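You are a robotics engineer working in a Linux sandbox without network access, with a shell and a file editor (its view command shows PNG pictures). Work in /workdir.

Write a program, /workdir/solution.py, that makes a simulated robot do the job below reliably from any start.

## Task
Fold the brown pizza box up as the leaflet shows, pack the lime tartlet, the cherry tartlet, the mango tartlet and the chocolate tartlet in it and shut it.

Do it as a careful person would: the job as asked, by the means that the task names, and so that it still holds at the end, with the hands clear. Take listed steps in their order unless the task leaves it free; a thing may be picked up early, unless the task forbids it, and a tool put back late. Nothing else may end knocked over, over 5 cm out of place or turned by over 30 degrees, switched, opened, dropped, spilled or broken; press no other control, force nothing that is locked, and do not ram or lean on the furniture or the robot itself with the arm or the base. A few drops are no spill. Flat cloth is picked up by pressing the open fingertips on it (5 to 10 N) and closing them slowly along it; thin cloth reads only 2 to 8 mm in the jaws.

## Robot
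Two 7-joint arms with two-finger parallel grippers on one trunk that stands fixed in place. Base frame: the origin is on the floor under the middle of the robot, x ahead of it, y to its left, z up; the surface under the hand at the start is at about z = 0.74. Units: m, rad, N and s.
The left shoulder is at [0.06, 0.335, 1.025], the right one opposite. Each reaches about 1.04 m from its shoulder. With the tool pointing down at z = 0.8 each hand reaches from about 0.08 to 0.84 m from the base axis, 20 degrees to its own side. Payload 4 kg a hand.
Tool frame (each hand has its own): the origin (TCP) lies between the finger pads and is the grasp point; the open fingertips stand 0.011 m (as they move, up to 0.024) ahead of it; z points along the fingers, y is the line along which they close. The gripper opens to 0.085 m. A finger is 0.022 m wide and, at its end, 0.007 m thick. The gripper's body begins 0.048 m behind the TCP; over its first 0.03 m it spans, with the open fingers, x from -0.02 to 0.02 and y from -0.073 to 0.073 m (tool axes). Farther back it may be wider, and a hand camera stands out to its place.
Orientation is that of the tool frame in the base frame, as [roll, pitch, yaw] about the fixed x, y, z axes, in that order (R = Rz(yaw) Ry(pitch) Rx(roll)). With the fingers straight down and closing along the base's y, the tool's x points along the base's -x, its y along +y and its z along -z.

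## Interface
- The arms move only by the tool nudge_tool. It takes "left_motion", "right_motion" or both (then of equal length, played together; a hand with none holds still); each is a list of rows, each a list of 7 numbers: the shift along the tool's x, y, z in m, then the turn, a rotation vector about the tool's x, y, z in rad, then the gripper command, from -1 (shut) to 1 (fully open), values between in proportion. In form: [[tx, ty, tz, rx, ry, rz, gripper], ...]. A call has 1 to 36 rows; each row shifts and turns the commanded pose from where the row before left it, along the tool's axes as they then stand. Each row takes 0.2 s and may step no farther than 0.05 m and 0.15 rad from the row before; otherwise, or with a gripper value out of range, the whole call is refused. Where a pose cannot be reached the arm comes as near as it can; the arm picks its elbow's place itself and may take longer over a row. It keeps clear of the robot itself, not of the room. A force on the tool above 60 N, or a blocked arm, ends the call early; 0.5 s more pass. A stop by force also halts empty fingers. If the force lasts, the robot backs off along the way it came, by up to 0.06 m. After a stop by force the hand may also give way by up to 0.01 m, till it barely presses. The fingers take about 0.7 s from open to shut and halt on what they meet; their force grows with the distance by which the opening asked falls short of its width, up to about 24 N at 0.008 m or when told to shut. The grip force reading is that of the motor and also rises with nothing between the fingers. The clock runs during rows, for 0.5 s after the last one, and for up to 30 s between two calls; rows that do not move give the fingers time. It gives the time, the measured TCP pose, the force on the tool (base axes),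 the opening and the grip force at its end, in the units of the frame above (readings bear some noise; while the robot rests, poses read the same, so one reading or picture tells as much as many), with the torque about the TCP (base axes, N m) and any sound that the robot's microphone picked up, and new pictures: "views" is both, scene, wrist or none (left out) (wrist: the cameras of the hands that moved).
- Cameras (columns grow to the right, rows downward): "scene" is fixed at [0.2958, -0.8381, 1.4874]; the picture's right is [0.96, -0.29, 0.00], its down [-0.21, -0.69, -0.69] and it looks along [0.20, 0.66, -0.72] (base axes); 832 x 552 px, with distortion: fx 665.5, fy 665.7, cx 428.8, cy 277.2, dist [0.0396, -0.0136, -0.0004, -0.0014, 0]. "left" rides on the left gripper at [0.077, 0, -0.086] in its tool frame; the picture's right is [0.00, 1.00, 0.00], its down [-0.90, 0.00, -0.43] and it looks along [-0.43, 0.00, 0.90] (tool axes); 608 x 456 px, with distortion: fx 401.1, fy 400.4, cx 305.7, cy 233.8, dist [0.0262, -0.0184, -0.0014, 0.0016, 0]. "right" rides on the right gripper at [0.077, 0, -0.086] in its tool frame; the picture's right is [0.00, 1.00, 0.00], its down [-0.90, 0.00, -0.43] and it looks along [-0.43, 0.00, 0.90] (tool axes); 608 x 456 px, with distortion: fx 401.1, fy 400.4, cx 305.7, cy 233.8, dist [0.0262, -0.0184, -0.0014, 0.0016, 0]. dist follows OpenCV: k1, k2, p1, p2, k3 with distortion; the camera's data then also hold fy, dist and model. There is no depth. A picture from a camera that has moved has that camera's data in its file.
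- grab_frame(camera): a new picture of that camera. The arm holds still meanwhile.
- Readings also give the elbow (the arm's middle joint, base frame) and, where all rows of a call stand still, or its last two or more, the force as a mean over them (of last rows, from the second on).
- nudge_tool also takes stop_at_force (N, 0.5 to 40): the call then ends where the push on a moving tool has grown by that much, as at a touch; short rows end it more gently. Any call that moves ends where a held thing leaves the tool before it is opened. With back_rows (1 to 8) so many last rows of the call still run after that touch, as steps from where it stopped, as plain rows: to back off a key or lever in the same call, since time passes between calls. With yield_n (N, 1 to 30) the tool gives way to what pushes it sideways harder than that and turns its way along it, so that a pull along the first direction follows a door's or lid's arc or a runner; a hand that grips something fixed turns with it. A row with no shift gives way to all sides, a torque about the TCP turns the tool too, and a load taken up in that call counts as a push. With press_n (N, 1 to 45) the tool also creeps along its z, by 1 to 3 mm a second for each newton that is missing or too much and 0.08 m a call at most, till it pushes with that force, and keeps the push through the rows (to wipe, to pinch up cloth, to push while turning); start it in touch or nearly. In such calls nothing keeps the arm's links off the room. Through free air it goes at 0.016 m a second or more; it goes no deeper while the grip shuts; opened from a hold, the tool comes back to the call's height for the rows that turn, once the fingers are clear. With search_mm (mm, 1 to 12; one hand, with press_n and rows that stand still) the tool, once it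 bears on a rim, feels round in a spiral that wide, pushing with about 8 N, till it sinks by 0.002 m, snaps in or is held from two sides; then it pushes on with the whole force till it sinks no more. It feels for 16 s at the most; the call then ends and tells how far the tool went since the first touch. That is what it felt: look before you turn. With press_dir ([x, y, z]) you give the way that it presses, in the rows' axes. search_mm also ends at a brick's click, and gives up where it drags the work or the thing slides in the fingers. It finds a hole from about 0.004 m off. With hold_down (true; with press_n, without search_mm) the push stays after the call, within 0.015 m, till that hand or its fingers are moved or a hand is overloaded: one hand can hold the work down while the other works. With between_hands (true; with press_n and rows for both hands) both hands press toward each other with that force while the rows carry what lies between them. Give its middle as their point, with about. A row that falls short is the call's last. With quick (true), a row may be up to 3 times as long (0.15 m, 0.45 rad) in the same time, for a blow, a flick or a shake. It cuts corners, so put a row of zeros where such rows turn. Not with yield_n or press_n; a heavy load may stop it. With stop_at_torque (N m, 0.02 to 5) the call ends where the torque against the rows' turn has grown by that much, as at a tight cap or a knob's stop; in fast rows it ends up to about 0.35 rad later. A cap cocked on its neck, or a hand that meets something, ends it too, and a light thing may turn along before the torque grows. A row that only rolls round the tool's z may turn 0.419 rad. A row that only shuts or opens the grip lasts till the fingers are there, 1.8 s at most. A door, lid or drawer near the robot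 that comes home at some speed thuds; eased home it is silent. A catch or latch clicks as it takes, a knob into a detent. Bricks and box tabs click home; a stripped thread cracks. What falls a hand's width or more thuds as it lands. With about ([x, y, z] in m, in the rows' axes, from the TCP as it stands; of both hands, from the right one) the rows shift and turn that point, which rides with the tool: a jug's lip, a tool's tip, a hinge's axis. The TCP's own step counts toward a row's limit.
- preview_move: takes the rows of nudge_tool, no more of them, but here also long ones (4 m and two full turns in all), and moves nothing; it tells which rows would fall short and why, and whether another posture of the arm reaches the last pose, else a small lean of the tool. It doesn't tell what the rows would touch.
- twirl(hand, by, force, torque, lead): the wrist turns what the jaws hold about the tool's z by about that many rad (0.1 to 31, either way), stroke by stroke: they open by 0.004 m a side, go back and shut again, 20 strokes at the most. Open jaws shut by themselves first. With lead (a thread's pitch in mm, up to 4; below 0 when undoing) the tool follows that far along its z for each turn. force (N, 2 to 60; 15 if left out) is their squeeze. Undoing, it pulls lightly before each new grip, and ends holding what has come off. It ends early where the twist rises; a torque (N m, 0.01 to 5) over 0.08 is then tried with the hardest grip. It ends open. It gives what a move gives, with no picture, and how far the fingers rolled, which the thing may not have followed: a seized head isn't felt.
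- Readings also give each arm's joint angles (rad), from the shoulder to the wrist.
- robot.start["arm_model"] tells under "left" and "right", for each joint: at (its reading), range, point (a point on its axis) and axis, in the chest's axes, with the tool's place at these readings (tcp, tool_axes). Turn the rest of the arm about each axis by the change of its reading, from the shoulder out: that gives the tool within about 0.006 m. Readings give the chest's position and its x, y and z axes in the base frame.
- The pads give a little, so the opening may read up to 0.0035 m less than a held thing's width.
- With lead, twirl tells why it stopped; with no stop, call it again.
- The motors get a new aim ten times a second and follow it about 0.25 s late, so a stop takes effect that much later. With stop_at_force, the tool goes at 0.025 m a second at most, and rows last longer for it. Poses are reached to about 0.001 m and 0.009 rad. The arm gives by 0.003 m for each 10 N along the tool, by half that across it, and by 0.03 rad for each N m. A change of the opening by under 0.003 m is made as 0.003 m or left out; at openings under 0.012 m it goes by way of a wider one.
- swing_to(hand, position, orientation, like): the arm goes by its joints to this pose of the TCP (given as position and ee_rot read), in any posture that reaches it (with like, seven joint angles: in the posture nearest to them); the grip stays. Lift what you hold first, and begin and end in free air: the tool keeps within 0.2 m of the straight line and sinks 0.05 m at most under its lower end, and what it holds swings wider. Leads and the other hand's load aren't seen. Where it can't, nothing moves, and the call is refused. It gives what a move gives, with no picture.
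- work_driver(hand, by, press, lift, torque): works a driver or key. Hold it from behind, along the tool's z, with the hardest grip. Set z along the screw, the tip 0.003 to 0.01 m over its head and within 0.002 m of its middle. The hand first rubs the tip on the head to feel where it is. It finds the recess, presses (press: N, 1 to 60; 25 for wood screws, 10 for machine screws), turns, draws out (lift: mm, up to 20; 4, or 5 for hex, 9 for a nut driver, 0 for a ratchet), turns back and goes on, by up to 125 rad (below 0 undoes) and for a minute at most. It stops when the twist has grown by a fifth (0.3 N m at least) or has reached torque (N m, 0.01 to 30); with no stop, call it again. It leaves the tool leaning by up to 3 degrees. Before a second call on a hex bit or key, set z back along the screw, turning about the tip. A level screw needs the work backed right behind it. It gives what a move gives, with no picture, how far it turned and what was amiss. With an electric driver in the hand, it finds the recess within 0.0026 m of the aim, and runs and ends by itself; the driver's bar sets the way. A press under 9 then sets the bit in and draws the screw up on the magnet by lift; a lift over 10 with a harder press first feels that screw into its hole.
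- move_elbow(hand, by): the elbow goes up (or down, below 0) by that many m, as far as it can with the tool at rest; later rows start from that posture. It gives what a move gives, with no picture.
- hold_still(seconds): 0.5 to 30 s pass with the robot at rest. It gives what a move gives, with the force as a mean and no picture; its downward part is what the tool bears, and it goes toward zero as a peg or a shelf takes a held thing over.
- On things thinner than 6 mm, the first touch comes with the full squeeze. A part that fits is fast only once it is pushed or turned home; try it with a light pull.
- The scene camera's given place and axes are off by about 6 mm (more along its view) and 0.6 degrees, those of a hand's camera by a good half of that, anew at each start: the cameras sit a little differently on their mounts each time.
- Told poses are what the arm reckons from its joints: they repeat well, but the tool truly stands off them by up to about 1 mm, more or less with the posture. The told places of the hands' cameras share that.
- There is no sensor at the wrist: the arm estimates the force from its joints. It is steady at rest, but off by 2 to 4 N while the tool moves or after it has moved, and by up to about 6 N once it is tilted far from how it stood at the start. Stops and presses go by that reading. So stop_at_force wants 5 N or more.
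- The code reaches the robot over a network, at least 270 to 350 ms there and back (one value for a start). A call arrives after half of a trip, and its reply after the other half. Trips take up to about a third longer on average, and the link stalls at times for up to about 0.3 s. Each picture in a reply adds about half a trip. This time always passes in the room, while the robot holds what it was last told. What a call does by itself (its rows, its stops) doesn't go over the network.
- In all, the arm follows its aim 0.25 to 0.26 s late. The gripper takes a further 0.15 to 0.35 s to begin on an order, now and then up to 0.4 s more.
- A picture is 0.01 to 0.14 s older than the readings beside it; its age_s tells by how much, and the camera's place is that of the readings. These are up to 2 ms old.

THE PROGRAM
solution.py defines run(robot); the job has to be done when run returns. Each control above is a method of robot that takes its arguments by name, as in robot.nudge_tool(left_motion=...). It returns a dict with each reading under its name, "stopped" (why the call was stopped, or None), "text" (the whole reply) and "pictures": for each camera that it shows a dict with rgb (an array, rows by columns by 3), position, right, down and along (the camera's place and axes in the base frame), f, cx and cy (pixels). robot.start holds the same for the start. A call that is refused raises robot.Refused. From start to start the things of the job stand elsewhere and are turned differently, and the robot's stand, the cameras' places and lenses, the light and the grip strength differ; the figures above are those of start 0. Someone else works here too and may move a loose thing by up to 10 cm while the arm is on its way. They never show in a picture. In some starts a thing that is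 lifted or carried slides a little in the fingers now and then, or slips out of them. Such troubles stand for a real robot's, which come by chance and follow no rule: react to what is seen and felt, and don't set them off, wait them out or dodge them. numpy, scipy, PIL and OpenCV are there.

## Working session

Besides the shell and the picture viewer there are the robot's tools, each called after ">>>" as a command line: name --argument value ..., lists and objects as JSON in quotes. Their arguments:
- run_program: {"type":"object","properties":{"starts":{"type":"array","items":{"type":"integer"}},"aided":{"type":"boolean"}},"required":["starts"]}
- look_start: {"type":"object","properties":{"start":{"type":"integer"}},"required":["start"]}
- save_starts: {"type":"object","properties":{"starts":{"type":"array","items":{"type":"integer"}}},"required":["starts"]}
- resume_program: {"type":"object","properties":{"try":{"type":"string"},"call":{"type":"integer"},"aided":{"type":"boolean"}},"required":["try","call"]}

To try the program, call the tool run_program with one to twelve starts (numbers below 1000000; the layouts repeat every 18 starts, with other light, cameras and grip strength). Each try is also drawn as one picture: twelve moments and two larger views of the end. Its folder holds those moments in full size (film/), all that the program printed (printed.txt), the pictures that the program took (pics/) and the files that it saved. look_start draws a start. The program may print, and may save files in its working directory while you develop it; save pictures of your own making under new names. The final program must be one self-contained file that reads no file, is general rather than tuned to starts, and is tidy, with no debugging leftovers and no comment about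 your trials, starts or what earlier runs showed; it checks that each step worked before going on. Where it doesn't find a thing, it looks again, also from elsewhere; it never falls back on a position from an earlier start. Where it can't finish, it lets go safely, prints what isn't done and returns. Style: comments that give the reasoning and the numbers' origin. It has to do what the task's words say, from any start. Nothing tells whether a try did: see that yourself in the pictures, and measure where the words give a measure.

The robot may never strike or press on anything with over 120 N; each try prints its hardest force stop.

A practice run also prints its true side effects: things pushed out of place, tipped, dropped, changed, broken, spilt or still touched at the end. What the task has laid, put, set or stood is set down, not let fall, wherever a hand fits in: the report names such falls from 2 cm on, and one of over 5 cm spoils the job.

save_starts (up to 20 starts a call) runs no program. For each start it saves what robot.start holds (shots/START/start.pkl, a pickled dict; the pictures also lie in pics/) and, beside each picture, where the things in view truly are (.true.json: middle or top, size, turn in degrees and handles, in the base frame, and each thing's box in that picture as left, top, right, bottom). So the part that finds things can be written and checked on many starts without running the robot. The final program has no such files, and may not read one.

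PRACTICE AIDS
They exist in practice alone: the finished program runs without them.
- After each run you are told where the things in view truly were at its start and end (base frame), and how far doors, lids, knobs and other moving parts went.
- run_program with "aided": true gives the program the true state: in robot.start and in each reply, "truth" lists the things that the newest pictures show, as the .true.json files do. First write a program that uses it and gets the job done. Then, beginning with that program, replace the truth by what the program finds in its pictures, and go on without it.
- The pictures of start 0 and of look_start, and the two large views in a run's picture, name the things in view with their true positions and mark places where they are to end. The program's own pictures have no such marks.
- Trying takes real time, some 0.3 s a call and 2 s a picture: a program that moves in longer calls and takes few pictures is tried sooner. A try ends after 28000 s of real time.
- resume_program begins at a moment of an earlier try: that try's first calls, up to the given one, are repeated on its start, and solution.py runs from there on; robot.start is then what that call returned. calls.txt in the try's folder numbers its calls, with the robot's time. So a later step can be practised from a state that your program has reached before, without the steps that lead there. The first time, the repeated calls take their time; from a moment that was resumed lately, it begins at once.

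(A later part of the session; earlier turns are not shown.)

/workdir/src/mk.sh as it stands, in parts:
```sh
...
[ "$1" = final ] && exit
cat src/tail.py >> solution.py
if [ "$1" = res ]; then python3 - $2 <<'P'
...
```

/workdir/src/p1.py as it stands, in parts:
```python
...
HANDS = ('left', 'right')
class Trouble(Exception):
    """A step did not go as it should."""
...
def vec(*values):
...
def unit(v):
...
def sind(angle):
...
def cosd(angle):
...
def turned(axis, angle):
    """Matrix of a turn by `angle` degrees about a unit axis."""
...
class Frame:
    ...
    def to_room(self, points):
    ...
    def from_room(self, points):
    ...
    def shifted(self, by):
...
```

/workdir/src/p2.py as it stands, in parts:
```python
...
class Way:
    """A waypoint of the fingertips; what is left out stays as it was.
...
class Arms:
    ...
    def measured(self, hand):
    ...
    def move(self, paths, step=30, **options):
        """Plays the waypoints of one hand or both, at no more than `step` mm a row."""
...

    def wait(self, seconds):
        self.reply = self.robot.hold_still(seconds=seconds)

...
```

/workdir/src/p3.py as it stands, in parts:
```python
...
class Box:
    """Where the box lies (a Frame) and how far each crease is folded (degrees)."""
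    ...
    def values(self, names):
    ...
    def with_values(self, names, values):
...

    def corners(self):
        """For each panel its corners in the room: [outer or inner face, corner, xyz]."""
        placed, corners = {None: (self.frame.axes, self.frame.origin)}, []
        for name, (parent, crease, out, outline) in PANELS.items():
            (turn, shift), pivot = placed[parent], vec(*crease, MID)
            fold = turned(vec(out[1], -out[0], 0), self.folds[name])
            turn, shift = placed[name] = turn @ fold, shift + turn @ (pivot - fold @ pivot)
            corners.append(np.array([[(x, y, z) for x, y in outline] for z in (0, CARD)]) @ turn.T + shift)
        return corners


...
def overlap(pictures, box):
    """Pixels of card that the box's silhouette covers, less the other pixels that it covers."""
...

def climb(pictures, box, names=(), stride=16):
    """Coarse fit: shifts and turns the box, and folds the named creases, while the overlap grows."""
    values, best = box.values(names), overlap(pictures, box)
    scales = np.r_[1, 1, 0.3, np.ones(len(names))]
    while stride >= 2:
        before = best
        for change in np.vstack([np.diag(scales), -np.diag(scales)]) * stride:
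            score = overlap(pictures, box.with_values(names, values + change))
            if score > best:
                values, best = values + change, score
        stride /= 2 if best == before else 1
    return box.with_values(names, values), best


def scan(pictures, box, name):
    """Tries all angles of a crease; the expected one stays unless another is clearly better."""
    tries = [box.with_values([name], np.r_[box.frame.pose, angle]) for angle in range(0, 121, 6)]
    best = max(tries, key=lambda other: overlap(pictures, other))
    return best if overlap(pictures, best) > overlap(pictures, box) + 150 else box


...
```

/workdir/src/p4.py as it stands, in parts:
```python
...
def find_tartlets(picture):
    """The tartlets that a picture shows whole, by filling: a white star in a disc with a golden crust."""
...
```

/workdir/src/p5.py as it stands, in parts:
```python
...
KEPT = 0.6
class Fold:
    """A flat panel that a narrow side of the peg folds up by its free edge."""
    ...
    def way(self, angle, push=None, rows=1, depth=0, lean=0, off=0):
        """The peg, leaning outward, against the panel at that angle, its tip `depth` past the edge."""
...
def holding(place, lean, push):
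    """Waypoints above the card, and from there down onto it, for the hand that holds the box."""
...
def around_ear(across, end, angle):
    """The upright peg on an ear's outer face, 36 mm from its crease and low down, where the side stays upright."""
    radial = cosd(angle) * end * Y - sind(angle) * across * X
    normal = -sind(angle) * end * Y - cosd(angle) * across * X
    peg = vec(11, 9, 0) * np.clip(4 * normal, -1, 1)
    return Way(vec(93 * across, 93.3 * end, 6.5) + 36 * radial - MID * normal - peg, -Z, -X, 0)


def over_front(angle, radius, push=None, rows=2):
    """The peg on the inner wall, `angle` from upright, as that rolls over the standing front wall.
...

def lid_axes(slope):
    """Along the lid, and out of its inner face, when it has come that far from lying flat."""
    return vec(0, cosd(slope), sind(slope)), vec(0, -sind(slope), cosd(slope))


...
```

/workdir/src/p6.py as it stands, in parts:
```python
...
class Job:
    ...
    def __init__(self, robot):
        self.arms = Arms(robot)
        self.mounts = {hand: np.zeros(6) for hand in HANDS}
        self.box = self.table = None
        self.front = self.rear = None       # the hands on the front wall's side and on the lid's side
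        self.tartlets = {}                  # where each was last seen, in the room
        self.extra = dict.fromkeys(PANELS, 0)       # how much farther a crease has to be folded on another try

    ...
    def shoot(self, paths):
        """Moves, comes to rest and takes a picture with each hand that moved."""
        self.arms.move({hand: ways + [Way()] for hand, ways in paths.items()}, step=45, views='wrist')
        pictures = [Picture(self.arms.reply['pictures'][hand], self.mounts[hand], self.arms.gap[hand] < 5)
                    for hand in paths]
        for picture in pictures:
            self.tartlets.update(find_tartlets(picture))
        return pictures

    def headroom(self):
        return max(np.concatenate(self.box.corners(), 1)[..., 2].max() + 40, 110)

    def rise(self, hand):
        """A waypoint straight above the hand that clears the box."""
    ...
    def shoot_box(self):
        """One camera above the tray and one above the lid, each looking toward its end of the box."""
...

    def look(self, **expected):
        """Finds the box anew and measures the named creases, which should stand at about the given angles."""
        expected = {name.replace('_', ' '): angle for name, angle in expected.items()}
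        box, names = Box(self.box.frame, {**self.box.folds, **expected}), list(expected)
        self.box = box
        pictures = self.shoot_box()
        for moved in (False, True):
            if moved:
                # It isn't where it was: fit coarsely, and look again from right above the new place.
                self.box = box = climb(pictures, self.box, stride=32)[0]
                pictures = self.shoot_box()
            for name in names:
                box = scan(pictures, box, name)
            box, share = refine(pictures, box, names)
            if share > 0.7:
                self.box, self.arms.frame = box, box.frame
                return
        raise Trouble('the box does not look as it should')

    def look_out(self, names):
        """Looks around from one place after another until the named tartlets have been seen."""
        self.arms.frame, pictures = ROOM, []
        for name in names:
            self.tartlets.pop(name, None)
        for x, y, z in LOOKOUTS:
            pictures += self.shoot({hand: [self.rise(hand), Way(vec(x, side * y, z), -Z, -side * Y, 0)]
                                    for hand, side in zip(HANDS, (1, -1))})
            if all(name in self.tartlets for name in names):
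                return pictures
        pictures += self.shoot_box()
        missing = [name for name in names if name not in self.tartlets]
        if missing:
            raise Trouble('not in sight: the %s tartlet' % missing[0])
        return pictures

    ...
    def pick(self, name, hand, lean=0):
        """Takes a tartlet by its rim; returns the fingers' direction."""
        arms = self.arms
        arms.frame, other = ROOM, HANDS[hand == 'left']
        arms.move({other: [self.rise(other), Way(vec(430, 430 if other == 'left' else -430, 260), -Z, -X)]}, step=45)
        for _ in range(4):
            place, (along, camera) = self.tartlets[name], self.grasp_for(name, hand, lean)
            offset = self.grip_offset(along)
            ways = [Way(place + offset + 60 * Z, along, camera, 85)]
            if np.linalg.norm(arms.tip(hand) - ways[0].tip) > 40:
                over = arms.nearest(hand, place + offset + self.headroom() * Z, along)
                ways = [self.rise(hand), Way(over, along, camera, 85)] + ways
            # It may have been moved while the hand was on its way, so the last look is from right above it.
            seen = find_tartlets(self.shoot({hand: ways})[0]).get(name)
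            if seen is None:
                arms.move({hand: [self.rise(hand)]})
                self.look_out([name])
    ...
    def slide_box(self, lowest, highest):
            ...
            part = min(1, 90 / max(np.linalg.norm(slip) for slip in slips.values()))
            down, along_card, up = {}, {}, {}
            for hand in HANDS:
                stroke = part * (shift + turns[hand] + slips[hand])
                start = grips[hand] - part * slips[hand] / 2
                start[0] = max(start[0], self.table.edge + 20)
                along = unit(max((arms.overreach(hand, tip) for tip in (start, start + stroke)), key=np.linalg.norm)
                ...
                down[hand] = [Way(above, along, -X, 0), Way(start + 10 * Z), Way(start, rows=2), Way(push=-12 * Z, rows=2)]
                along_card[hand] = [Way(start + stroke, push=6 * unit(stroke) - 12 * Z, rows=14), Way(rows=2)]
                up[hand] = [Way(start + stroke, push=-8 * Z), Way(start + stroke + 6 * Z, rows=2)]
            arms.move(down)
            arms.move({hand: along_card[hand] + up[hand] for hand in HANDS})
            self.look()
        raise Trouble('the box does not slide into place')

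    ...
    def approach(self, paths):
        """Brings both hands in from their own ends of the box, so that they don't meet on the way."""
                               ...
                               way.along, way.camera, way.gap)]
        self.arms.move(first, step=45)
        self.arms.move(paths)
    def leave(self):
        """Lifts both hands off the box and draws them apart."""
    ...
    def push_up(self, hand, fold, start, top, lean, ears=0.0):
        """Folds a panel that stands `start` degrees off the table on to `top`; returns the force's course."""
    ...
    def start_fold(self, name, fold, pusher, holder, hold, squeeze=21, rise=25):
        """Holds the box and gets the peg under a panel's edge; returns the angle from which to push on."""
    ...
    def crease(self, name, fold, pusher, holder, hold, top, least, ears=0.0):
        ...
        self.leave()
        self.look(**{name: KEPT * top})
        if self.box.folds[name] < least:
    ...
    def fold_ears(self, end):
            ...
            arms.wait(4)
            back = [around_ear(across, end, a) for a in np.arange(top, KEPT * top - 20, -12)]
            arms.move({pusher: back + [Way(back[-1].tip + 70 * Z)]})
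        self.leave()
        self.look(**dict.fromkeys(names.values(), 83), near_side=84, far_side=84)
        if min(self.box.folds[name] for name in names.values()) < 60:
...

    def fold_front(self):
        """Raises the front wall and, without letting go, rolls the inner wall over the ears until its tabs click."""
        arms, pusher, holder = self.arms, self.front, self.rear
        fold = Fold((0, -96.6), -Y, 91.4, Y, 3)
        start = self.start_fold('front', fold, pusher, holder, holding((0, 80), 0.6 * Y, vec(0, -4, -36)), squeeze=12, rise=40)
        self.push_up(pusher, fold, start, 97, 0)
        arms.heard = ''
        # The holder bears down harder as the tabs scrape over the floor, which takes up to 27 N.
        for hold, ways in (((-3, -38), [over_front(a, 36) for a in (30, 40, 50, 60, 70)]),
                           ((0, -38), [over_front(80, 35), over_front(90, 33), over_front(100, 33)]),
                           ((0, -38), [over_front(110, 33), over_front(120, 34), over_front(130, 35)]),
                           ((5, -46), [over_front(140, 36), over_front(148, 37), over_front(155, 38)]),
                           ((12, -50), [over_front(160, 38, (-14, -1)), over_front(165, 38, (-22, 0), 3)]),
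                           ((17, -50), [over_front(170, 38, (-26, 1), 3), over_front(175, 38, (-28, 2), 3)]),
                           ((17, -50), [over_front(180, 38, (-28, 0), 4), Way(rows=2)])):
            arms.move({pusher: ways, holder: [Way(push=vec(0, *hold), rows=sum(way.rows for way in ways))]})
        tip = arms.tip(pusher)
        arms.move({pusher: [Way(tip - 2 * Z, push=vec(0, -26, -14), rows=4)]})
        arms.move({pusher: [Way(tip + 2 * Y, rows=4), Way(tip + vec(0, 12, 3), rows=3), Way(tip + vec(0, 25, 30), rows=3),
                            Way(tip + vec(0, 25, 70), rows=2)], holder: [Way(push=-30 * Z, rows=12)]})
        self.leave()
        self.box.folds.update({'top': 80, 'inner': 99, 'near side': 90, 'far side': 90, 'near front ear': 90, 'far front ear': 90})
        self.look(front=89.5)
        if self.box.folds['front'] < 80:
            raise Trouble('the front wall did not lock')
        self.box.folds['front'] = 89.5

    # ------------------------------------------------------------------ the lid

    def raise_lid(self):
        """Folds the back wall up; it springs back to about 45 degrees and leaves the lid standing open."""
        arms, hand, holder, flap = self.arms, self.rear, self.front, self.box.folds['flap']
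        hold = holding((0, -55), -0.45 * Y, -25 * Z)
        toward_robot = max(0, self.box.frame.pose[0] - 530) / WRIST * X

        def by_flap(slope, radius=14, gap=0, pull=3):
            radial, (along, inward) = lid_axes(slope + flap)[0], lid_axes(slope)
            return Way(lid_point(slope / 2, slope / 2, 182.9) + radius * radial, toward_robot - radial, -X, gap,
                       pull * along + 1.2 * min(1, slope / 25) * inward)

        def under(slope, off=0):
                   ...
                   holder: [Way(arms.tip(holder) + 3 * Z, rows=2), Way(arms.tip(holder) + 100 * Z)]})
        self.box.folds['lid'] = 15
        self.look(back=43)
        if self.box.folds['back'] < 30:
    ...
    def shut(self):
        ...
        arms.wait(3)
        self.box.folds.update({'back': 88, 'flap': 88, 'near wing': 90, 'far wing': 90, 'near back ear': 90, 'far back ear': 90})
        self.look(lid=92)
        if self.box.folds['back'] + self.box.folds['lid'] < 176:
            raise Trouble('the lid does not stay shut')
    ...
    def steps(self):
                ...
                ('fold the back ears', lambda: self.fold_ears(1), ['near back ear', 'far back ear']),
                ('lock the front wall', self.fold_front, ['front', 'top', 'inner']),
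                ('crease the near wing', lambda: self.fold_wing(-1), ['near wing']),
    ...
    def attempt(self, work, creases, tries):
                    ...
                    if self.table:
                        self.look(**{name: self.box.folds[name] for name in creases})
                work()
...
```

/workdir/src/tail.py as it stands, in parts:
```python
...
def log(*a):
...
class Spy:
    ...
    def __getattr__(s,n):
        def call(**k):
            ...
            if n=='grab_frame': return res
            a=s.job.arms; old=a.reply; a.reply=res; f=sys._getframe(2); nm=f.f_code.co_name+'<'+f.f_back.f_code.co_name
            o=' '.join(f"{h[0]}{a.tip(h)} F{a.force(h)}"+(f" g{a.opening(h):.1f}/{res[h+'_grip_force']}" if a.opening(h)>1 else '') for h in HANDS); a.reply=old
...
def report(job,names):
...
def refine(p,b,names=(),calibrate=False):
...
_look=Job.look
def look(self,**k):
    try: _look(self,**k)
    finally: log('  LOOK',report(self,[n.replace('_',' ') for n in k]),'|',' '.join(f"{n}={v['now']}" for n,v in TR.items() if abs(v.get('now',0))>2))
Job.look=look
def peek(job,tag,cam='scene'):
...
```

```bash
cd /workdir; python3 - <<'E'
import re
def sub(s,a,b,n=1):
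    assert s.count(a)>=1,a
    return s.replace(a,b) if n==0 else s.replace(a,b,n)
s=open('src/p2.py').read()
s=sub(s,'''    def wait(self, seconds):''','''    def travel(self, paths, **options):
        """A move through free air. Where it comes to rest shows how far the command has crept from what was reckoned."""
        self.move({hand: ways + [Way()] for hand, ways in paths.items()}, step=45, **options)
        for hand in paths:
            tcp, axes = self.aim[hand]
            self.aim[hand] = (tcp + 0.6 * (self.measured(hand)[0] - tcp), axes)     # the rest may be the joints' friction

    def wait(self, seconds):''')
open('src/p2.py','w').write(s)

s=open('src/p3.py').read()
s=sub(s,'''    def corners(self):''','''    def height(self):
        return np.concatenate(self.corners(), 1)[..., 2].max()

    def corners(self):''')
a=s.index("def climb("); b=s.index("def scan(")
s=s[:a]+'''def climb(pictures, box):
    """Coarse fit: shifts and turns the box while the overlap grows. Returns the box and its overlap."""
    pose, best, stride = box.frame.pose, overlap(pictures, box), 16
    while stride >= 2:
        before = best
        for change in np.vstack([np.eye(3), -np.eye(3)]) * vec(1, 1, 0.3) * stride:
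            score = overlap(pictures, box.with_values([], pose + change))
            if score > best:
                pose, best = pose + change, score
        stride /= 2 if best == before else 1
    return box.with_values([], pose), best


'''+s[b:]
open('src/p3.py','w').write(s)

s=open('src/p5.py').read()
s=sub(s,"93.3 * end, 6.5)","93.3 * end, 9)")
s=sub(s,"def lid_axes(slope):",'''def at_foot(wall, turn, height, push, rows=2):
    """The peg against the foot of the inner wall (at y = `wall`), turned from a narrow side (0) to a flat one (90)."""
    tip = vec(0, wall + 11 * cosd(turn) + 12.5 * sind(turn), height)
    return Way(tip, -Z - 0.12 * Y, turned(Z, turn) @ Y, 0, vec(0, *push), rows)


def lid_axes(slope):''')
open('src/p5.py','w').write(s)

s=open('src/p6.py').read()
s=sub(s,"""        self.extra = dict""","""        self.bias = np.zeros(3)             # from where the box is seen to where it is felt
        self.extra = dict""")
s=sub(s,"self.arms.move({hand: ways + [Way()] for hand, ways in paths.items()}, step=45, views='wrist')","self.arms.travel(paths, views='wrist')")
s=sub(s,"max(np.concatenate(self.box.corners(), 1)[..., 2].max() + 40, 110)","max(self.box.height() + 40, 110)")
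a=s.index("    def look(self, **expected)"); b=s.index("    def look_out(")
s=s[:a]+'''    def look(self, creases=(), *guesses):
        """Finds the box anew and measures the named creases.

        Each guess holds angles that a step may have left; the one that suits the pictures best is taken.
        """
        folds = [{**self.box.folds, **guess} for guess in guesses or [{}]]
        frame = self.box.frame
        for again in (False, True):
            boxes = [Box(frame, guess) for guess in folds]
            self.box = max(boxes, key=Box.height)
            pictures = self.shoot_box()
            box = max((climb(pictures, box) for box in boxes), key=lambda result: result[1])[0]
            for name in creases:
                box = scan(pictures, box, name)
            box, share = refine(pictures, box, creases)
            # A box that has moved far is looked at again from right above its new place.
            if share > 0.7 and (again or np.linalg.norm(box.frame.origin - frame.origin) < 30):
                self.box, self.arms.frame = box, box.frame.shifted(self.bias)
                return
            frame = box.frame
        raise Trouble('the box does not look as it should')

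'''+s[b:]
s=sub(s,"""            seen = find_tartlets(self.shoot({hand: ways})[0]).get(name)
""","""            seen = find_tartlets(self.shoot({hand: ways})[0]).get(name)
""")
s=sub(s,"""push=6 * unit(stroke) - 12 * Z, rows=14), Way(rows=2)]""","""push=6 * unit(stroke) - 12 * Z, rows=rows), Way(rows=2)]""")
s=sub(s,"""            down, along_card, up = {}, {}, {}
            for hand in HANDS:
                stroke = part * (shift + turns[hand] + slips[hand])
                start = grips[hand] - part * slips[hand] / 2
""","""            strokes = {hand: part * (shift + turns[hand] + slips[hand]) for hand in HANDS}
            rows = 6 + int(max(np.linalg.norm(stroke) for stroke in strokes.values()) / 6)
            down, along_card, up = {}, {}, {}
            for hand, stroke in strokes.items():
                start = grips[hand] - part * slips[hand] / 2
""")
s=sub(s,"""            arms.move(down)
            arms.move({hand: along_card[hand] + up[hand] for hand in HANDS})
            self.look()
""","""            arms.travel({hand: down[hand][:1] for hand in HANDS})
            arms.move({hand: down[hand][1:] for hand in HANDS})
            with suppress(Trouble):     # a fingertip that catches only ends this stroke
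                arms.move({hand: along_card[hand] + up[hand] for hand in HANDS})
                self.box = self.box.with_values([], frame.pose + part * (goal.pose - frame.pose))
            self.look()
""")
s=sub(s,"self.arms.move(first, step=45)","self.arms.travel(first)")
s=sub(s,"self.look(**{name: KEPT * top})","self.look([name], {name: KEPT * top})")
s=sub(s,"""            back = [around_ear(across, end, a) for a in np.arange(top, KEPT * top - 20, -12)]
            arms.move({pusher: back + [Way(back[-1].tip + 70 * Z)]})
""","""            # On the way back the peg must not slide outward along the ear: that would drag the side open.
            back = [around_ear(across, end, a) for a in range(top - 10, 104, -10)]
            clear = back[-1].tip + 27 * end * Y
            arms.move({pusher: back + [Way(clear, rows=4), Way(clear + 70 * Z)]})
""")
s=sub(s,"self.look(**dict.fromkeys(names.values(), 83), near_side=84, far_side=84)","self.look([*names.values(), 'near side', 'far side'], dict.fromkeys(names.values(), 83))")
a=s.index("    def fold_front(self)"); b=s.index("    # ------------------------------------------------------------------ the lid")
s=s[:a]+'''    def fold_front(self):
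        """Raises the front wall and, without letting go, rolls the inner wall over the ears until its tabs click."""
        arms, pusher, holder = self.arms, self.front, self.rear
        fold, hold = Fold((0, -96.6), -Y, 91.4, Y, 3), holding((0, 80), 0.6 * Y, vec(0, -4, -36))

        def roll(holder_push, *ways):
            arms.move({pusher: list(ways), holder: [Way(push=vec(0, *holder_push), rows=sum(way.rows for way in ways))]})

        if self.box.folds['front'] > 80 and self.box.folds['inner'] > 80:
            return
        if self.box.folds['inner'] < 25:
            self.push_up(pusher, fold, self.start_fold('front', fold, pusher, holder, hold, squeeze=12, rise=40), 97, 0)
            roll((-3, -38), *[over_front(a, 36) for a in (30, 40, 50, 60, 70)])
            roll((0, -38), over_front(80, 35), over_front(90, 33), over_front(100, 33))
        else:
            # A wall that has sprung back is curled already: push it upright and ride over its top.
            self.approach({holder: hold[0] + hold[1], pusher: [Way(vec(0, -165, 100), -Z, Y, 0), Way(vec(0, -165, 32))]})
            roll((-3, -38), Way(vec(0, -109, 36), push=4 * Y, rows=8), Way(vec(0, -107, 47), push=vec(0, 5, -2), rows=4),
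                 Way(vec(0, -98, 49), push=vec(0, 5, -9), rows=4), Way(vec(0, -70, 45), push=vec(0, 3, -8), rows=5))
        roll((0, -38), over_front(110, 33), over_front(120, 34), over_front(130, 35))
        # The holder bears down harder as the tabs scrape over the floor, which takes up to 27 N.
        roll((5, -46), over_front(140, 36), over_front(148, 37), over_front(155, 38))
        roll((12, -50), over_front(160, 38, (-14, -1)), over_front(165, 38, (-22, 0), 3))
        roll((18, -50), over_front(170, 38, (-27, 1), 3), over_front(175, 38, (-30, 2), 3), over_front(180, 38, (-30, 0), 4))
        # Now the inner wall lies against the ears, which tells where the box is more exactly than the cameras.
        wall = arms.tip(pusher)[1] - 11
        felt = arms.frame.to_room((0, wall + 89.8, 0))
        # Turned to a flat side, the fingers widen above the wall and press its top, which drives the tabs home.
        roll((7, -40), at_foot(wall, 0, 12, (-14, 2), 4), *[at_foot(wall, turn, 12, (-14, 0)) for turn in range(15, 91, 15)])
        roll((6, -36), at_foot(wall, 90, 6, (-13, -12), 4), at_foot(wall, 90, 5, (-13, -36), 8), Way(rows=2))
        roll((0, -30), at_foot(wall + 1, 90, 8, (0, 0), 5), at_foot(wall + 15, 90, 12, (0, 0)), at_foot(wall + 25, 90, 70, (0, 0)))
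        self.leave()
        upright = dict.fromkeys(['near side', 'far side', 'near front ear', 'far front ear'], 89)
        self.look(['front'], {'front': 89.5, 'top': 80, 'inner': 99, **upright}, {'front': 52, 'top': 40, 'inner': 63})
        if self.box.folds['front'] < 80 or self.box.folds['inner'] < 80:
            raise Trouble('the front wall did not lock')
        self.bias = np.clip(self.box.frame.from_room(felt)[1], -4, 4) * Y
        arms.frame = self.box.frame.shifted(self.bias)

'''+s[b:]
s=sub(s,"""        self.box.folds['lid'] = 15
        self.look(back=43)""","""        self.look(['back'], {'back': 43, 'lid': 15})""")
s=sub(s,"""        self.box.folds.update({'back': 88, 'flap': 88, 'near wing': 90, 'far wing': 90, 'near back ear': 90, 'far back ear': 90})
        self.look(lid=92)
""","""        tucked = dict.fromkeys(['flap', 'near wing', 'far wing', 'near back ear', 'far back ear'], 89)
        self.look(['lid'], {'back': 88, 'lid': 92, **tucked}, {'back': 50, 'lid': 50})
""")
s=sub(s,"self.look(**{name: self.box.folds[name] for name in creases})","self.look(creases)")
s=sub(s,"self.fold_front, ['front', 'top', 'inner']","self.fold_front, ['front']")
s=sub(s,"""        arms.move({other: [self.rise(other), Way(vec(430, 430 if other == 'left' else -430, 260), -Z, -X)]}, step=45)""","""        arms.travel({other: [self.rise(other), Way(vec(430, 430 if other == 'left' else -430, 260), -Z, -X)]})""")
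s=sub(s,"""        arms, hand, holder, flap = self.arms, self.rear, self.front, self.box.folds['flap']
""","""        arms, hand, holder, flap = self.arms, self.rear, self.front, self.box.folds['flap']
""")
open('src/p6.py','w').write(s)

s=open('src/tail.py').read()
a=s.index("def look(self,**k)"); b=s.index("Job.look=look")
s=s[:a]+'''def look(self,creases=(),*g):
    try: _look(self,creases,*g)
    finally: log('  LOOK',report(self,creases),f'bias{self.bias[1]:.1f} |',' '.join(f"{''.join(w[0] for w in n.split())}={v['now']}" for n,v in sorted(TR.items()) if abs(v.get('now',0))>2))
'''+s[b:]
s=s.replace("f=sys._getframe(2); nm=","f=sys._getframe(2); f=f.f_back if f.f_code.co_name in('travel','roll') else f; nm=")
open('src/tail.py','w').write(s)
E
grep -n "arms.frame" src/p6.py; src/mk.sh dev "TRIES=2"
```

```text
40:        tip, along = self.arms.tip(hand), self.arms.measured(hand)[1][:, 2] @ self.arms.frame.axes
45:        self.arms.frame = upright = Frame(hand=self.box.frame.hand)
71:                self.box, self.arms.frame = box, box.frame.shifted(self.bias)
78:        self.arms.frame, pictures = ROOM, []
94:        self.arms.frame, paths = ROOM, {}
142:        arms.frame, other = ROOM, HANDS[hand == 'left']
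222:            self.arms.frame = ROOM
255:            arms.frame, middle = ROOM, frame.to_room((0, 100, 0))
336:            arms.frame = arms.frame.shifted(miss * out)
470:        felt = arms.frame.to_room((0, wall + 89.8, 0))
481:        arms.frame = self.box.frame.shifted(self.bias)
```

>>> run_program --starts '[1,11,3,4]' --aided true

```text
start 1: the program ran to its end; ended at 314 s after 85 calls; force stops 0; side effects: none; picture: runs/067_start1/film.png
truly, at the start (base frame, m): brown pizza box middle [0.507, -0.097, 0.741], turned 6.0 degrees; lime tartlet middle [0.431, 0.328, 0.755], turned 153.0 degrees; brown pizza box inside top [0.507, -0.095, 0.743], turned 6.0 degrees; cherry tartlet middle [0.34, -0.35, 0.755], turned 63.0 degrees; mango tartlet middle [0.617, 0.35, 0.755], turned -73.0 degrees; chocolate tartlet middle [0.653, -0.421, 0.755], turned 80.0 degrees; brown pizza box front wall middle [0.52, -0.215, 0.741], turned to -0.0 degrees (shut 90.0, open 0.0); brown pizza box wall top middle [0.522, -0.239, 0.741], turned to 0.0 degrees (shut 90.0, open 0.0); brown pizza box inner wall middle [0.525, -0.264, 0.741], turned to 0.0 degrees (shut 90.0, open 0.0); brown pizza box left front ear middle [0.407, -0.228, 0.741], turned to -0.0 degrees (shut 90.0, open 0.0); brown pizza box right front ear middle [0.632, -0.205, 0.741], turned to -0.0 degrees (shut 90.0, open 0.0); brown pizza box left side middle [0.395, -0.109, 0.741], turned to 0.0 degrees (shut 90.0, open 0.0); brown pizza box right side middle [0.62, -0.085, 0.741], turned to 0.0 degrees (shut 90.0, open 0.0); brown pizza box lid middle [0.483, 0.133, 0.741], turned to 0.0 degrees (shut 90.0, open 0.0); brown pizza box left lid wing middle [0.38, 0.125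, 0.741], turned to 0.0 degrees (shut 90.0, open 0.0); brown pizza box lid flap middle [0.472, 0.241, 0.741], turned to 0.0 degrees (shut 90.0, open 0.0)
truly, at the end (base frame, m): brown pizza box middle [0.502, -0.097, 0.741], turned 2.0 degrees; lime tartlet middle [0.431, 0.328, 0.755], turned 153.0 degrees; brown pizza box inside top [0.502, -0.095, 0.743], turned 2.0 degrees; cherry tartlet middle [0.34, -0.35, 0.755], turned 63.0 degrees; mango tartlet middle [0.617, 0.35, 0.755], turned -73.0 degrees; chocolate tartlet middle [0.653, -0.421, 0.755], turned 80.0 degrees; brown pizza box lid middle [0.495, 0.134, 0.741], turned to -0.0 degrees (shut 90.0, open 0.0); brown pizza box front wall middle [0.505, -0.215, 0.742], turned to 0.0 degrees (shut 90.0, open 0.0); brown pizza box lid flap middle [0.491, 0.242, 0.742], turned to 0.1 degrees (shut 90.0, open 0.0); brown pizza box wall top middle [0.506, -0.24, 0.742], turned to -0.0 degrees (shut 90.0, open 0.0); brown pizza box right lid wing middle [0.598, 0.14, 0.742], turned to 0.1 degrees (shut 90.0, open 0.0); brown pizza box inner wall middle [0.507, -0.265, 0.742], turned to -0.0 degrees (shut 90.0, open 0.0); brown pizza box left lid wing middle [0.391, 0.134, 0.742], turned to 0.1 degrees (shut 90.0, open 0.0); brown pizza box right front ear middle [0.618, -0.214, 0.742], turned to 0.0 degrees (shut 90.0, open 0.0); brown pizza box right side middle [0.615, -0.094, 0.742], turned to 0.0 degrees (shut 90.0, open 0.0); brown pizza box left front ear middle [0.393, -0.221, 0.742], turned to 0.0 degrees (shut 90.0, open 0.0)
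truly, parts that move: brown pizza box front wall turns from 90 (shut) to 0 (open) degrees: -0 at the start, -0 to -0 on the way, 0 at the end; brown pizza box wall top turns from 90 (shut) to 0 (open) degrees: 0 at the start, 0 to 0 on the way, -0 at the end; brown pizza box inner wall turns from 90 (shut) to 0 (open) degrees: 0 at the start, 0 to 0 on the way, -0 at the end; brown pizza box left front ear turns from 90 (shut) to 0 (open) degrees: -0 at the start, -0 to -0 on the way, 0 at the end; brown pizza box right front ear turns from 90 (shut) to 0 (open) degrees: -0 at the start, -0 to -0 on the way, 0 at the end; brown pizza box left side turns from 90 (shut) to 0 (open) degrees: 0 at the start, 0 to 0 on the way, 0 at the end; brown pizza box right side turns from 90 (shut) to 0 (open) degrees: 0 at the start, 0 to 0 on the way, 0 at the end; brown pizza box lid turns from 90 (shut) to 0 (open) degrees: 0 at the start, 0 to 0 on the way, -0 at the end
[43]   trouble: the box does not slide into place
[85]   trouble: the box does not slide into place
[85] FAILED 1 slide the blank into reach

start 11: the program ran to its end; ended at 342 s after 88 calls; force stops 0; side effects: none; picture: runs/067_start11/film.png
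truly, at the start (base frame, m): brown pizza box middle [0.594, 0.064, 0.741], turned 168.0 degrees; lime tartlet middle [0.614, 0.391, 0.755], turned 145.0 degrees; brown pizza box inside top [0.594, 0.062, 0.743], turned 168.0 degrees; cherry tartlet middle [0.48, -0.336, 0.755], turned 38.0 degrees; mango tartlet middle [0.799, 0.408, 0.755], turned -168.0 degrees; chocolate tartlet middle [0.679, -0.344, 0.755], turned -90.0 degrees; brown pizza box right front ear middle [0.509, 0.205, 0.741], turned to -0.0 degrees (shut 90.0, open 0.0); brown pizza box lid middle [0.546, -0.162, 0.741], turned to 0.0 degrees (shut 90.0, open 0.0); brown pizza box lid flap middle [0.524, -0.269, 0.741], turned to 0.0 degrees (shut 90.0, open 0.0); brown pizza box right lid wing middle [0.444, -0.144, 0.741], turned to 0.0 degrees (shut 90.0, open 0.0); brown pizza box wall top middle [0.624, 0.204, 0.741], turned to 0.0 degrees (shut 90.0, open 0.0); brown pizza box front wall middle [0.619, 0.179, 0.741], turned to -0.0 degrees (shut 90.0, open 0.0); brown pizza box inner wall middle [0.629, 0.228, 0.741], turned to 0.0 degrees (shut 90.0, open 0.0); brown pizza box right side middle [0.484, 0.087, 0.741], turned to 0.0 degrees (shut 90.0, open 0.0); brown pizza box left lid wing middle [0.647, -0.187, 0.741], turned to 0.0 degrees (shut 90.0, open 0.0); brown pizza box back wall middle [0.57, -0.052, 0.741], turned to -0.0 degrees (shut 90.0, open 0.0)
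truly, at the end (base frame, m): brown pizza box middle [0.56, 0.076, 0.741], turned 178.0 degrees; lime tartlet middle [0.614, 0.391, 0.755], turned 145.0 degrees; brown pizza box inside top [0.56, 0.075, 0.743], turned 178.0 degrees; cherry tartlet middle [0.48, -0.336, 0.755], turned 38.0 degrees; mango tartlet middle [0.799, 0.408, 0.755], turned -168.0 degrees; chocolate tartlet middle [0.679, -0.344, 0.755], turned -90.0 degrees; brown pizza box lid middle [0.55, -0.155, 0.742], turned to -0.0 degrees (shut 90.0, open 0.0); brown pizza box front wall middle [0.565, 0.194, 0.742], turned to 0.0 degrees (shut 90.0, open 0.0); brown pizza box lid flap middle [0.545, -0.263, 0.742], turned to 0.2 degrees (shut 90.0, open 0.0); brown pizza box wall top middle [0.566, 0.219, 0.742], turned to -0.0 degrees (shut 90.0, open 0.0); brown pizza box right lid wing middle [0.446, -0.153, 0.742], turned to 0.1 degrees (shut 90.0, open 0.0); brown pizza box inner wall middle [0.567, 0.244, 0.742], turned to -0.0 degrees (shut 90.0, open 0.0); brown pizza box left lid wing middle [0.653, -0.162, 0.742], turned to 0.1 degrees (shut 90.0, open 0.0); brown pizza box right side middle [0.447, 0.081, 0.742], turned to 0.1 degrees (shut 90.0, open 0.0); brown pizza box right front ear middle [0.452, 0.201, 0.742], turned to 0.0 degrees (shut 90.0, open 0.0); brown pizza box left side middle [0.673, 0.071, 0.742], turned to 0.0 degrees (shut 90.0, open 0.0)
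truly, parts that move: brown pizza box right front ear turns from 90 (shut) to 0 (open) degrees: -0 at the start, -0 to -0 on the way, 0 at the end; brown pizza box lid turns from 90 (shut) to 0 (open) degrees: 0 at the start, 0 to 0 on the way, -0 at the end; brown pizza box lid flap turns from 90 (shut) to 0 (open) degrees: 0 at the start, 0 to 0.2 on the way, 0.2 at the end; brown pizza box right lid wing turns from 90 (shut) to 0 (open) degrees: 0 at the start, 0 to 0.1 on the way, 0.1 at the end; brown pizza box wall top turns from 90 (shut) to 0 (open) degrees: 0 at the start, 0 to 0 on the way, -0 at the end; brown pizza box front wall turns from 90 (shut) to 0 (open) degrees: -0 at the start, -0 to -0 on the way, 0 at the end; brown pizza box inner wall turns from 90 (shut) to 0 (open) degrees: 0 at the start, 0 to 0 on the way, -0 at the end; brown pizza box right side turns from 90 (shut) to 0 (open) degrees: 0 at the start, 0 to 0.1 on the way, 0.1 at the end
[46]   trouble: the box does not slide into place
[88]   trouble: the box does not slide into place
[88] FAILED 1 slide the blank into reach

start 3: the program crashed; ended at 686 s after 191 calls; force stops 0; side effects: none; picture: runs/067_start3/film.png
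truly, at the start (base frame, m): brown pizza box middle [0.575, -0.197, 0.741], turned -5.0 degrees; lime tartlet middle [0.761, 0.269, 0.755], turned -99.0 degrees; brown pizza box inside top [0.575, -0.195, 0.743], turned -5.0 degrees; cherry tartlet middle [0.64, -0.5, 0.755], turned -70.0 degrees; mango tartlet middle [0.596, 0.292, 0.755], turned 106.0 degrees; chocolate tartlet middle [0.786, -0.383, 0.755], turned -86.0 degrees; brown pizza box lid flap middle [0.607, 0.142, 0.741], turned to 0.0 degrees (shut 90.0, open 0.0); brown pizza box left lid wing middle [0.493, 0.046, 0.741], turned to 0.0 degrees (shut 90.0, open 0.0); brown pizza box lid middle [0.596, 0.034, 0.741], turned to 0.0 degrees (shut 90.0, open 0.0); brown pizza box right lid wing middle [0.7, 0.027, 0.741], turned to 0.0 degrees (shut 90.0, open 0.0); brown pizza box left back ear middle [0.473, -0.069, 0.741], turned to 0.0 degrees (shut 90.0, open 0.0); brown pizza box left front ear middle [0.451, -0.306, 0.741], turned to -0.0 degrees (shut 90.0, open 0.0); brown pizza box back wall middle [0.586, -0.079, 0.741], turned to -0.0 degrees (shut 90.0, open 0.0); brown pizza box left side middle [0.462, -0.186, 0.741], turned to 0.0 degrees (shut 90.0, open 0.0); brown pizza box front wall middle [0.563, -0.314, 0.741], turned to -0.0 degrees (shut 90.0, open 0.0); brown pizza box wall top middle [0.561, -0.339, 0.741], turned to 0.0 degrees (shut 90.0, open 0.0)
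truly, at the end (base frame, m): brown pizza box middle [0.583, -0.104, 0.741], turned -1.0 degrees; brown pizza box inside top [0.583, -0.102, 0.743], turned -1.0 degrees; cherry tartlet middle [0.544, -0.137, 0.758], turned -70.0 degrees; chocolate tartlet middle [0.617, -0.138, 0.758], turned -85.0 degrees; brown pizza box lid flap middle [0.587, 0.088, 0.945], turned to 66.5 degrees (shut 90.0, open 0.0); brown pizza box wall top middle [0.581, -0.197, 0.784], turned to 94.6 degrees (shut 90.0, open 0.0); brown pizza box front wall middle [0.581, -0.201, 0.763], turned to 89.4 degrees (shut 90.0, open 0.0); brown pizza box inner wall middle [0.581, -0.194, 0.763], turned to 84.4 degrees (shut 90.0, open 0.0); brown pizza box lid middle [0.586, 0.065, 0.848], turned to 36.9 degrees (shut 90.0, open 0.0); brown pizza box left lid wing middle [0.5, 0.052, 0.857], turned to 93.3 degrees (shut 90.0, open 0.0); brown pizza box right lid wing middle [0.672, 0.049, 0.857], turned to 94.7 degrees (shut 90.0, open 0.0); brown pizza box right side middle [0.674, -0.106, 0.763], turned to 89.7 degrees (shut 90.0, open 0.0); brown pizza box left side middle [0.491, -0.102, 0.763], turned to 89.7 degrees (shut 90.0, open 0.0); brown pizza box left back ear middle [0.517, -0.011, 0.763], turned to 93.8 degrees (shut 90.0, open 0.0); brown pizza box back wall middle [0.585, 0.011, 0.753], turned to 30.6 degrees (shut 90.0, open 0.0); box leaflet middle [0.821, -0.024, 0.873], turned -105.0 degrees
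truly, parts that move: brown pizza box lid flap turns from 90 (shut) to 0 (open) degrees: 0 at the start, 0 to 114.5 on the way, 66.5 at the end; brown pizza box left lid wing turns from 90 (shut) to 0 (open) degrees: 0 at the start, 0 to 156.1 on the way, 93.3 at the end; brown pizza box lid turns from 90 (shut) to 0 (open) degrees: 0 at the start, -0.5 to 74.3 on the way, 36.9 at the end; brown pizza box right lid wing turns from 90 (shut) to 0 (open) degrees: 0 at the start, 0 to 158.8 on the way, 94.7 at the end; brown pizza box left back ear turns from 90 (shut) to 0 (open) degrees: 0 at the start, -27.9 to 167.9 on the way, 93.8 at the end; brown pizza box left front ear turns from 90 (shut) to 0 (open) degrees: -0 at the start, -27.9 to 145.7 on the way, 89.5 at the end; brown pizza box back wall turns from 90 (shut) to 0 (open) degrees: -0 at the start, -0.2 to 65 on the way, 30.6 at the end; brown pizza box left side turns from 90 (shut) to 0 (open) degrees: 0 at the start, 0 to 146.3 on the way, 89.7 at the end
[189]   trouble: not in sight: the lime tartlet
Traceback (most recent call last):
  File "solution.py", line 1346, in run
    ok=job.attempt(work,creases,TRIES if work!=job.pack else 2*TRIES)
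  File "solution.py", line 1269, in attempt
    work()
    ~~~~^^
  File "solution.py", line 1232, in pack
    while not all(map(self.packed, FILLINGS)):
              ~~~^^^^^^^^^^^^^^^^^^^^^^^^^^^^
  File "solution.py", line 1201, in packed
    return np.abs(self.box.frame.from_room(self.tartlets[name]) - 2 * Y)[:2].max() < 49
                                           ~~~~~~~~~~~~~^^^^^^
KeyError: 'lime'

start 4: the program crashed; ended at 739 s after 201 calls; force stops 0; side effects: none; picture: runs/067_start4/film.png
truly, at the start (base frame, m): brown pizza box middle [0.507, -0.144, 0.741], turned 14.0 degrees; lime tartlet middle [0.624, 0.248, 0.755], turned -44.0 degrees; brown pizza box inside top [0.506, -0.142, 0.743], turned 14.0 degrees; cherry tartlet middle [0.565, -0.374, 0.755], turned -65.0 degrees; mango tartlet middle [0.834, 0.117, 0.755], turned -2.0 degrees; chocolate tartlet middle [0.689, -0.41, 0.755], turned 116.0 degrees; brown pizza box lid middle [0.449, 0.08, 0.741], turned to -0.0 degrees (shut 90.0, open 0.0); brown pizza box back wall middle [0.477, -0.029, 0.741], turned to -0.0 degrees (shut 90.0, open 0.0); brown pizza box right lid wing middle [0.549, 0.109, 0.741], turned to 0.0 degrees (shut 90.0, open 0.0); brown pizza box left lid wing middle [0.348, 0.057, 0.741], turned to 0.0 degrees (shut 90.0, open 0.0); brown pizza box lid flap middle [0.422, 0.185, 0.741], turned to 0.0 degrees (shut 90.0, open 0.0); brown pizza box right back ear middle [0.587, -0.002, 0.741], turned to 0.0 degrees (shut 90.0, open 0.0); brown pizza box left back ear middle [0.368, -0.058, 0.741], turned to 0.0 degrees (shut 90.0, open 0.0); brown pizza box right side middle [0.616, -0.115, 0.741], turned to 0.0 degrees (shut 90.0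, open 0.0); brown pizza box left side middle [0.397, -0.172, 0.741], turned to 0.0 degrees (shut 90.0, open 0.0); brown pizza box inner wall middle [0.549, -0.306, 0.741], turned to 0.0 degrees (shut 90.0, open 0.0)
truly, at the end (base frame, m): brown pizza box middle [0.528, -0.107, 0.741], turned 1.0 degrees; lime tartlet middle [0.56, -0.064, 0.758], turned -43.0 degrees; brown pizza box inside top [0.528, -0.105, 0.743], turned 1.0 degrees; cherry tartlet middle [0.566, -0.139, 0.758], turned -64.0 degrees; mango tartlet middle [0.489, -0.065, 0.758], turned -2.0 degrees; chocolate tartlet middle [0.495, -0.14, 0.758], turned 117.0 degrees; brown pizza box lid flap middle [0.526, 0.086, 0.944], turned to 66.2 degrees (shut 90.0, open 0.0); brown pizza box wall top middle [0.528, -0.2, 0.784], turned to 94.4 degrees (shut 90.0, open 0.0); brown pizza box front wall middle [0.528, -0.204, 0.763], turned to 89.4 degrees (shut 90.0, open 0.0); brown pizza box inner wall middle [0.528, -0.196, 0.763], turned to 84.7 degrees (shut 90.0, open 0.0); brown pizza box lid middle [0.526, 0.062, 0.848], turned to 37.2 degrees (shut 90.0, open 0.0); brown pizza box right lid wing middle [0.611, 0.049, 0.857], turned to 95.8 degrees (shut 90.0, open 0.0); brown pizza box left lid wing middle [0.44, 0.047, 0.857], turned to 94.2 degrees (shut 90.0, open 0.0); brown pizza box left side middle [0.436, -0.108, 0.763], turned to 89.7 degrees (shut 90.0, open 0.0); brown pizza box right side middle [0.619, -0.106, 0.763], turned to 89.9 degrees (shut 90.0, open 0.0); brown pizza box left back ear middle [0.46, -0.016, 0.763], turned to 94.0 degrees (shut 90.0, open 0.0)
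truly, parts that move: brown pizza box lid turns from 90 (shut) to 0 (open) degrees: -0 at the start, -0.4 to 75.5 on the way, 37.2 at the end; brown pizza box back wall turns from 90 (shut) to 0 (open) degrees: -0 at the start, -0.2 to 63.1 on the way, 30.1 at the end; brown pizza box right lid wing turns from 90 (shut) to 0 (open) degrees: 0 at the start, 0 to 160.4 on the way, 95.8 at the end; brown pizza box left lid wing turns from 90 (shut) to 0 (open) degrees: 0 at the start, 0 to 157.7 on the way, 94.2 at the end; brown pizza box lid flap turns from 90 (shut) to 0 (open) degrees: 0 at the start, 0 to 113.6 on the way, 66.2 at the end; brown pizza box right back ear turns from 90 (shut) to 0 (open) degrees: 0 at the start, -27.9 to 142.6 on the way, 93.2 at the end; brown pizza box left back ear turns from 90 (shut) to 0 (open) degrees: 0 at the start, -27.9 to 141.1 on the way, 94 at the end; brown pizza box right side turns from 90 (shut) to 0 (open) degrees: 0 at the start, 0 to 146.4 on the way, 89.9 at the end
[195]   trouble: the box does not look as it should
[198]   trouble: the box does not look as it should
Traceback (most recent call last):
  File "solution.py", line 1346, in run
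    ok=job.attempt(work,creases,TRIES if work!=job.pack else 2*TRIES)
  File "solution.py", line 1269, in attempt
    work()
    ~~~~^^
  File "solution.py", line 1232, in pack
    while not all(map(self.packed, FILLINGS)):
              ~~~^^^^^^^^^^^^^^^^^^^^^^^^^^^^
  File "solution.py", line 1201, in packed
    return np.abs(self.box.frame.from_room(self.tartlets[name]) - 2 * Y)[:2].max() < 49
                                           ~~~~~~~~~~~~~^^^^^^
KeyError: 'lime'
```

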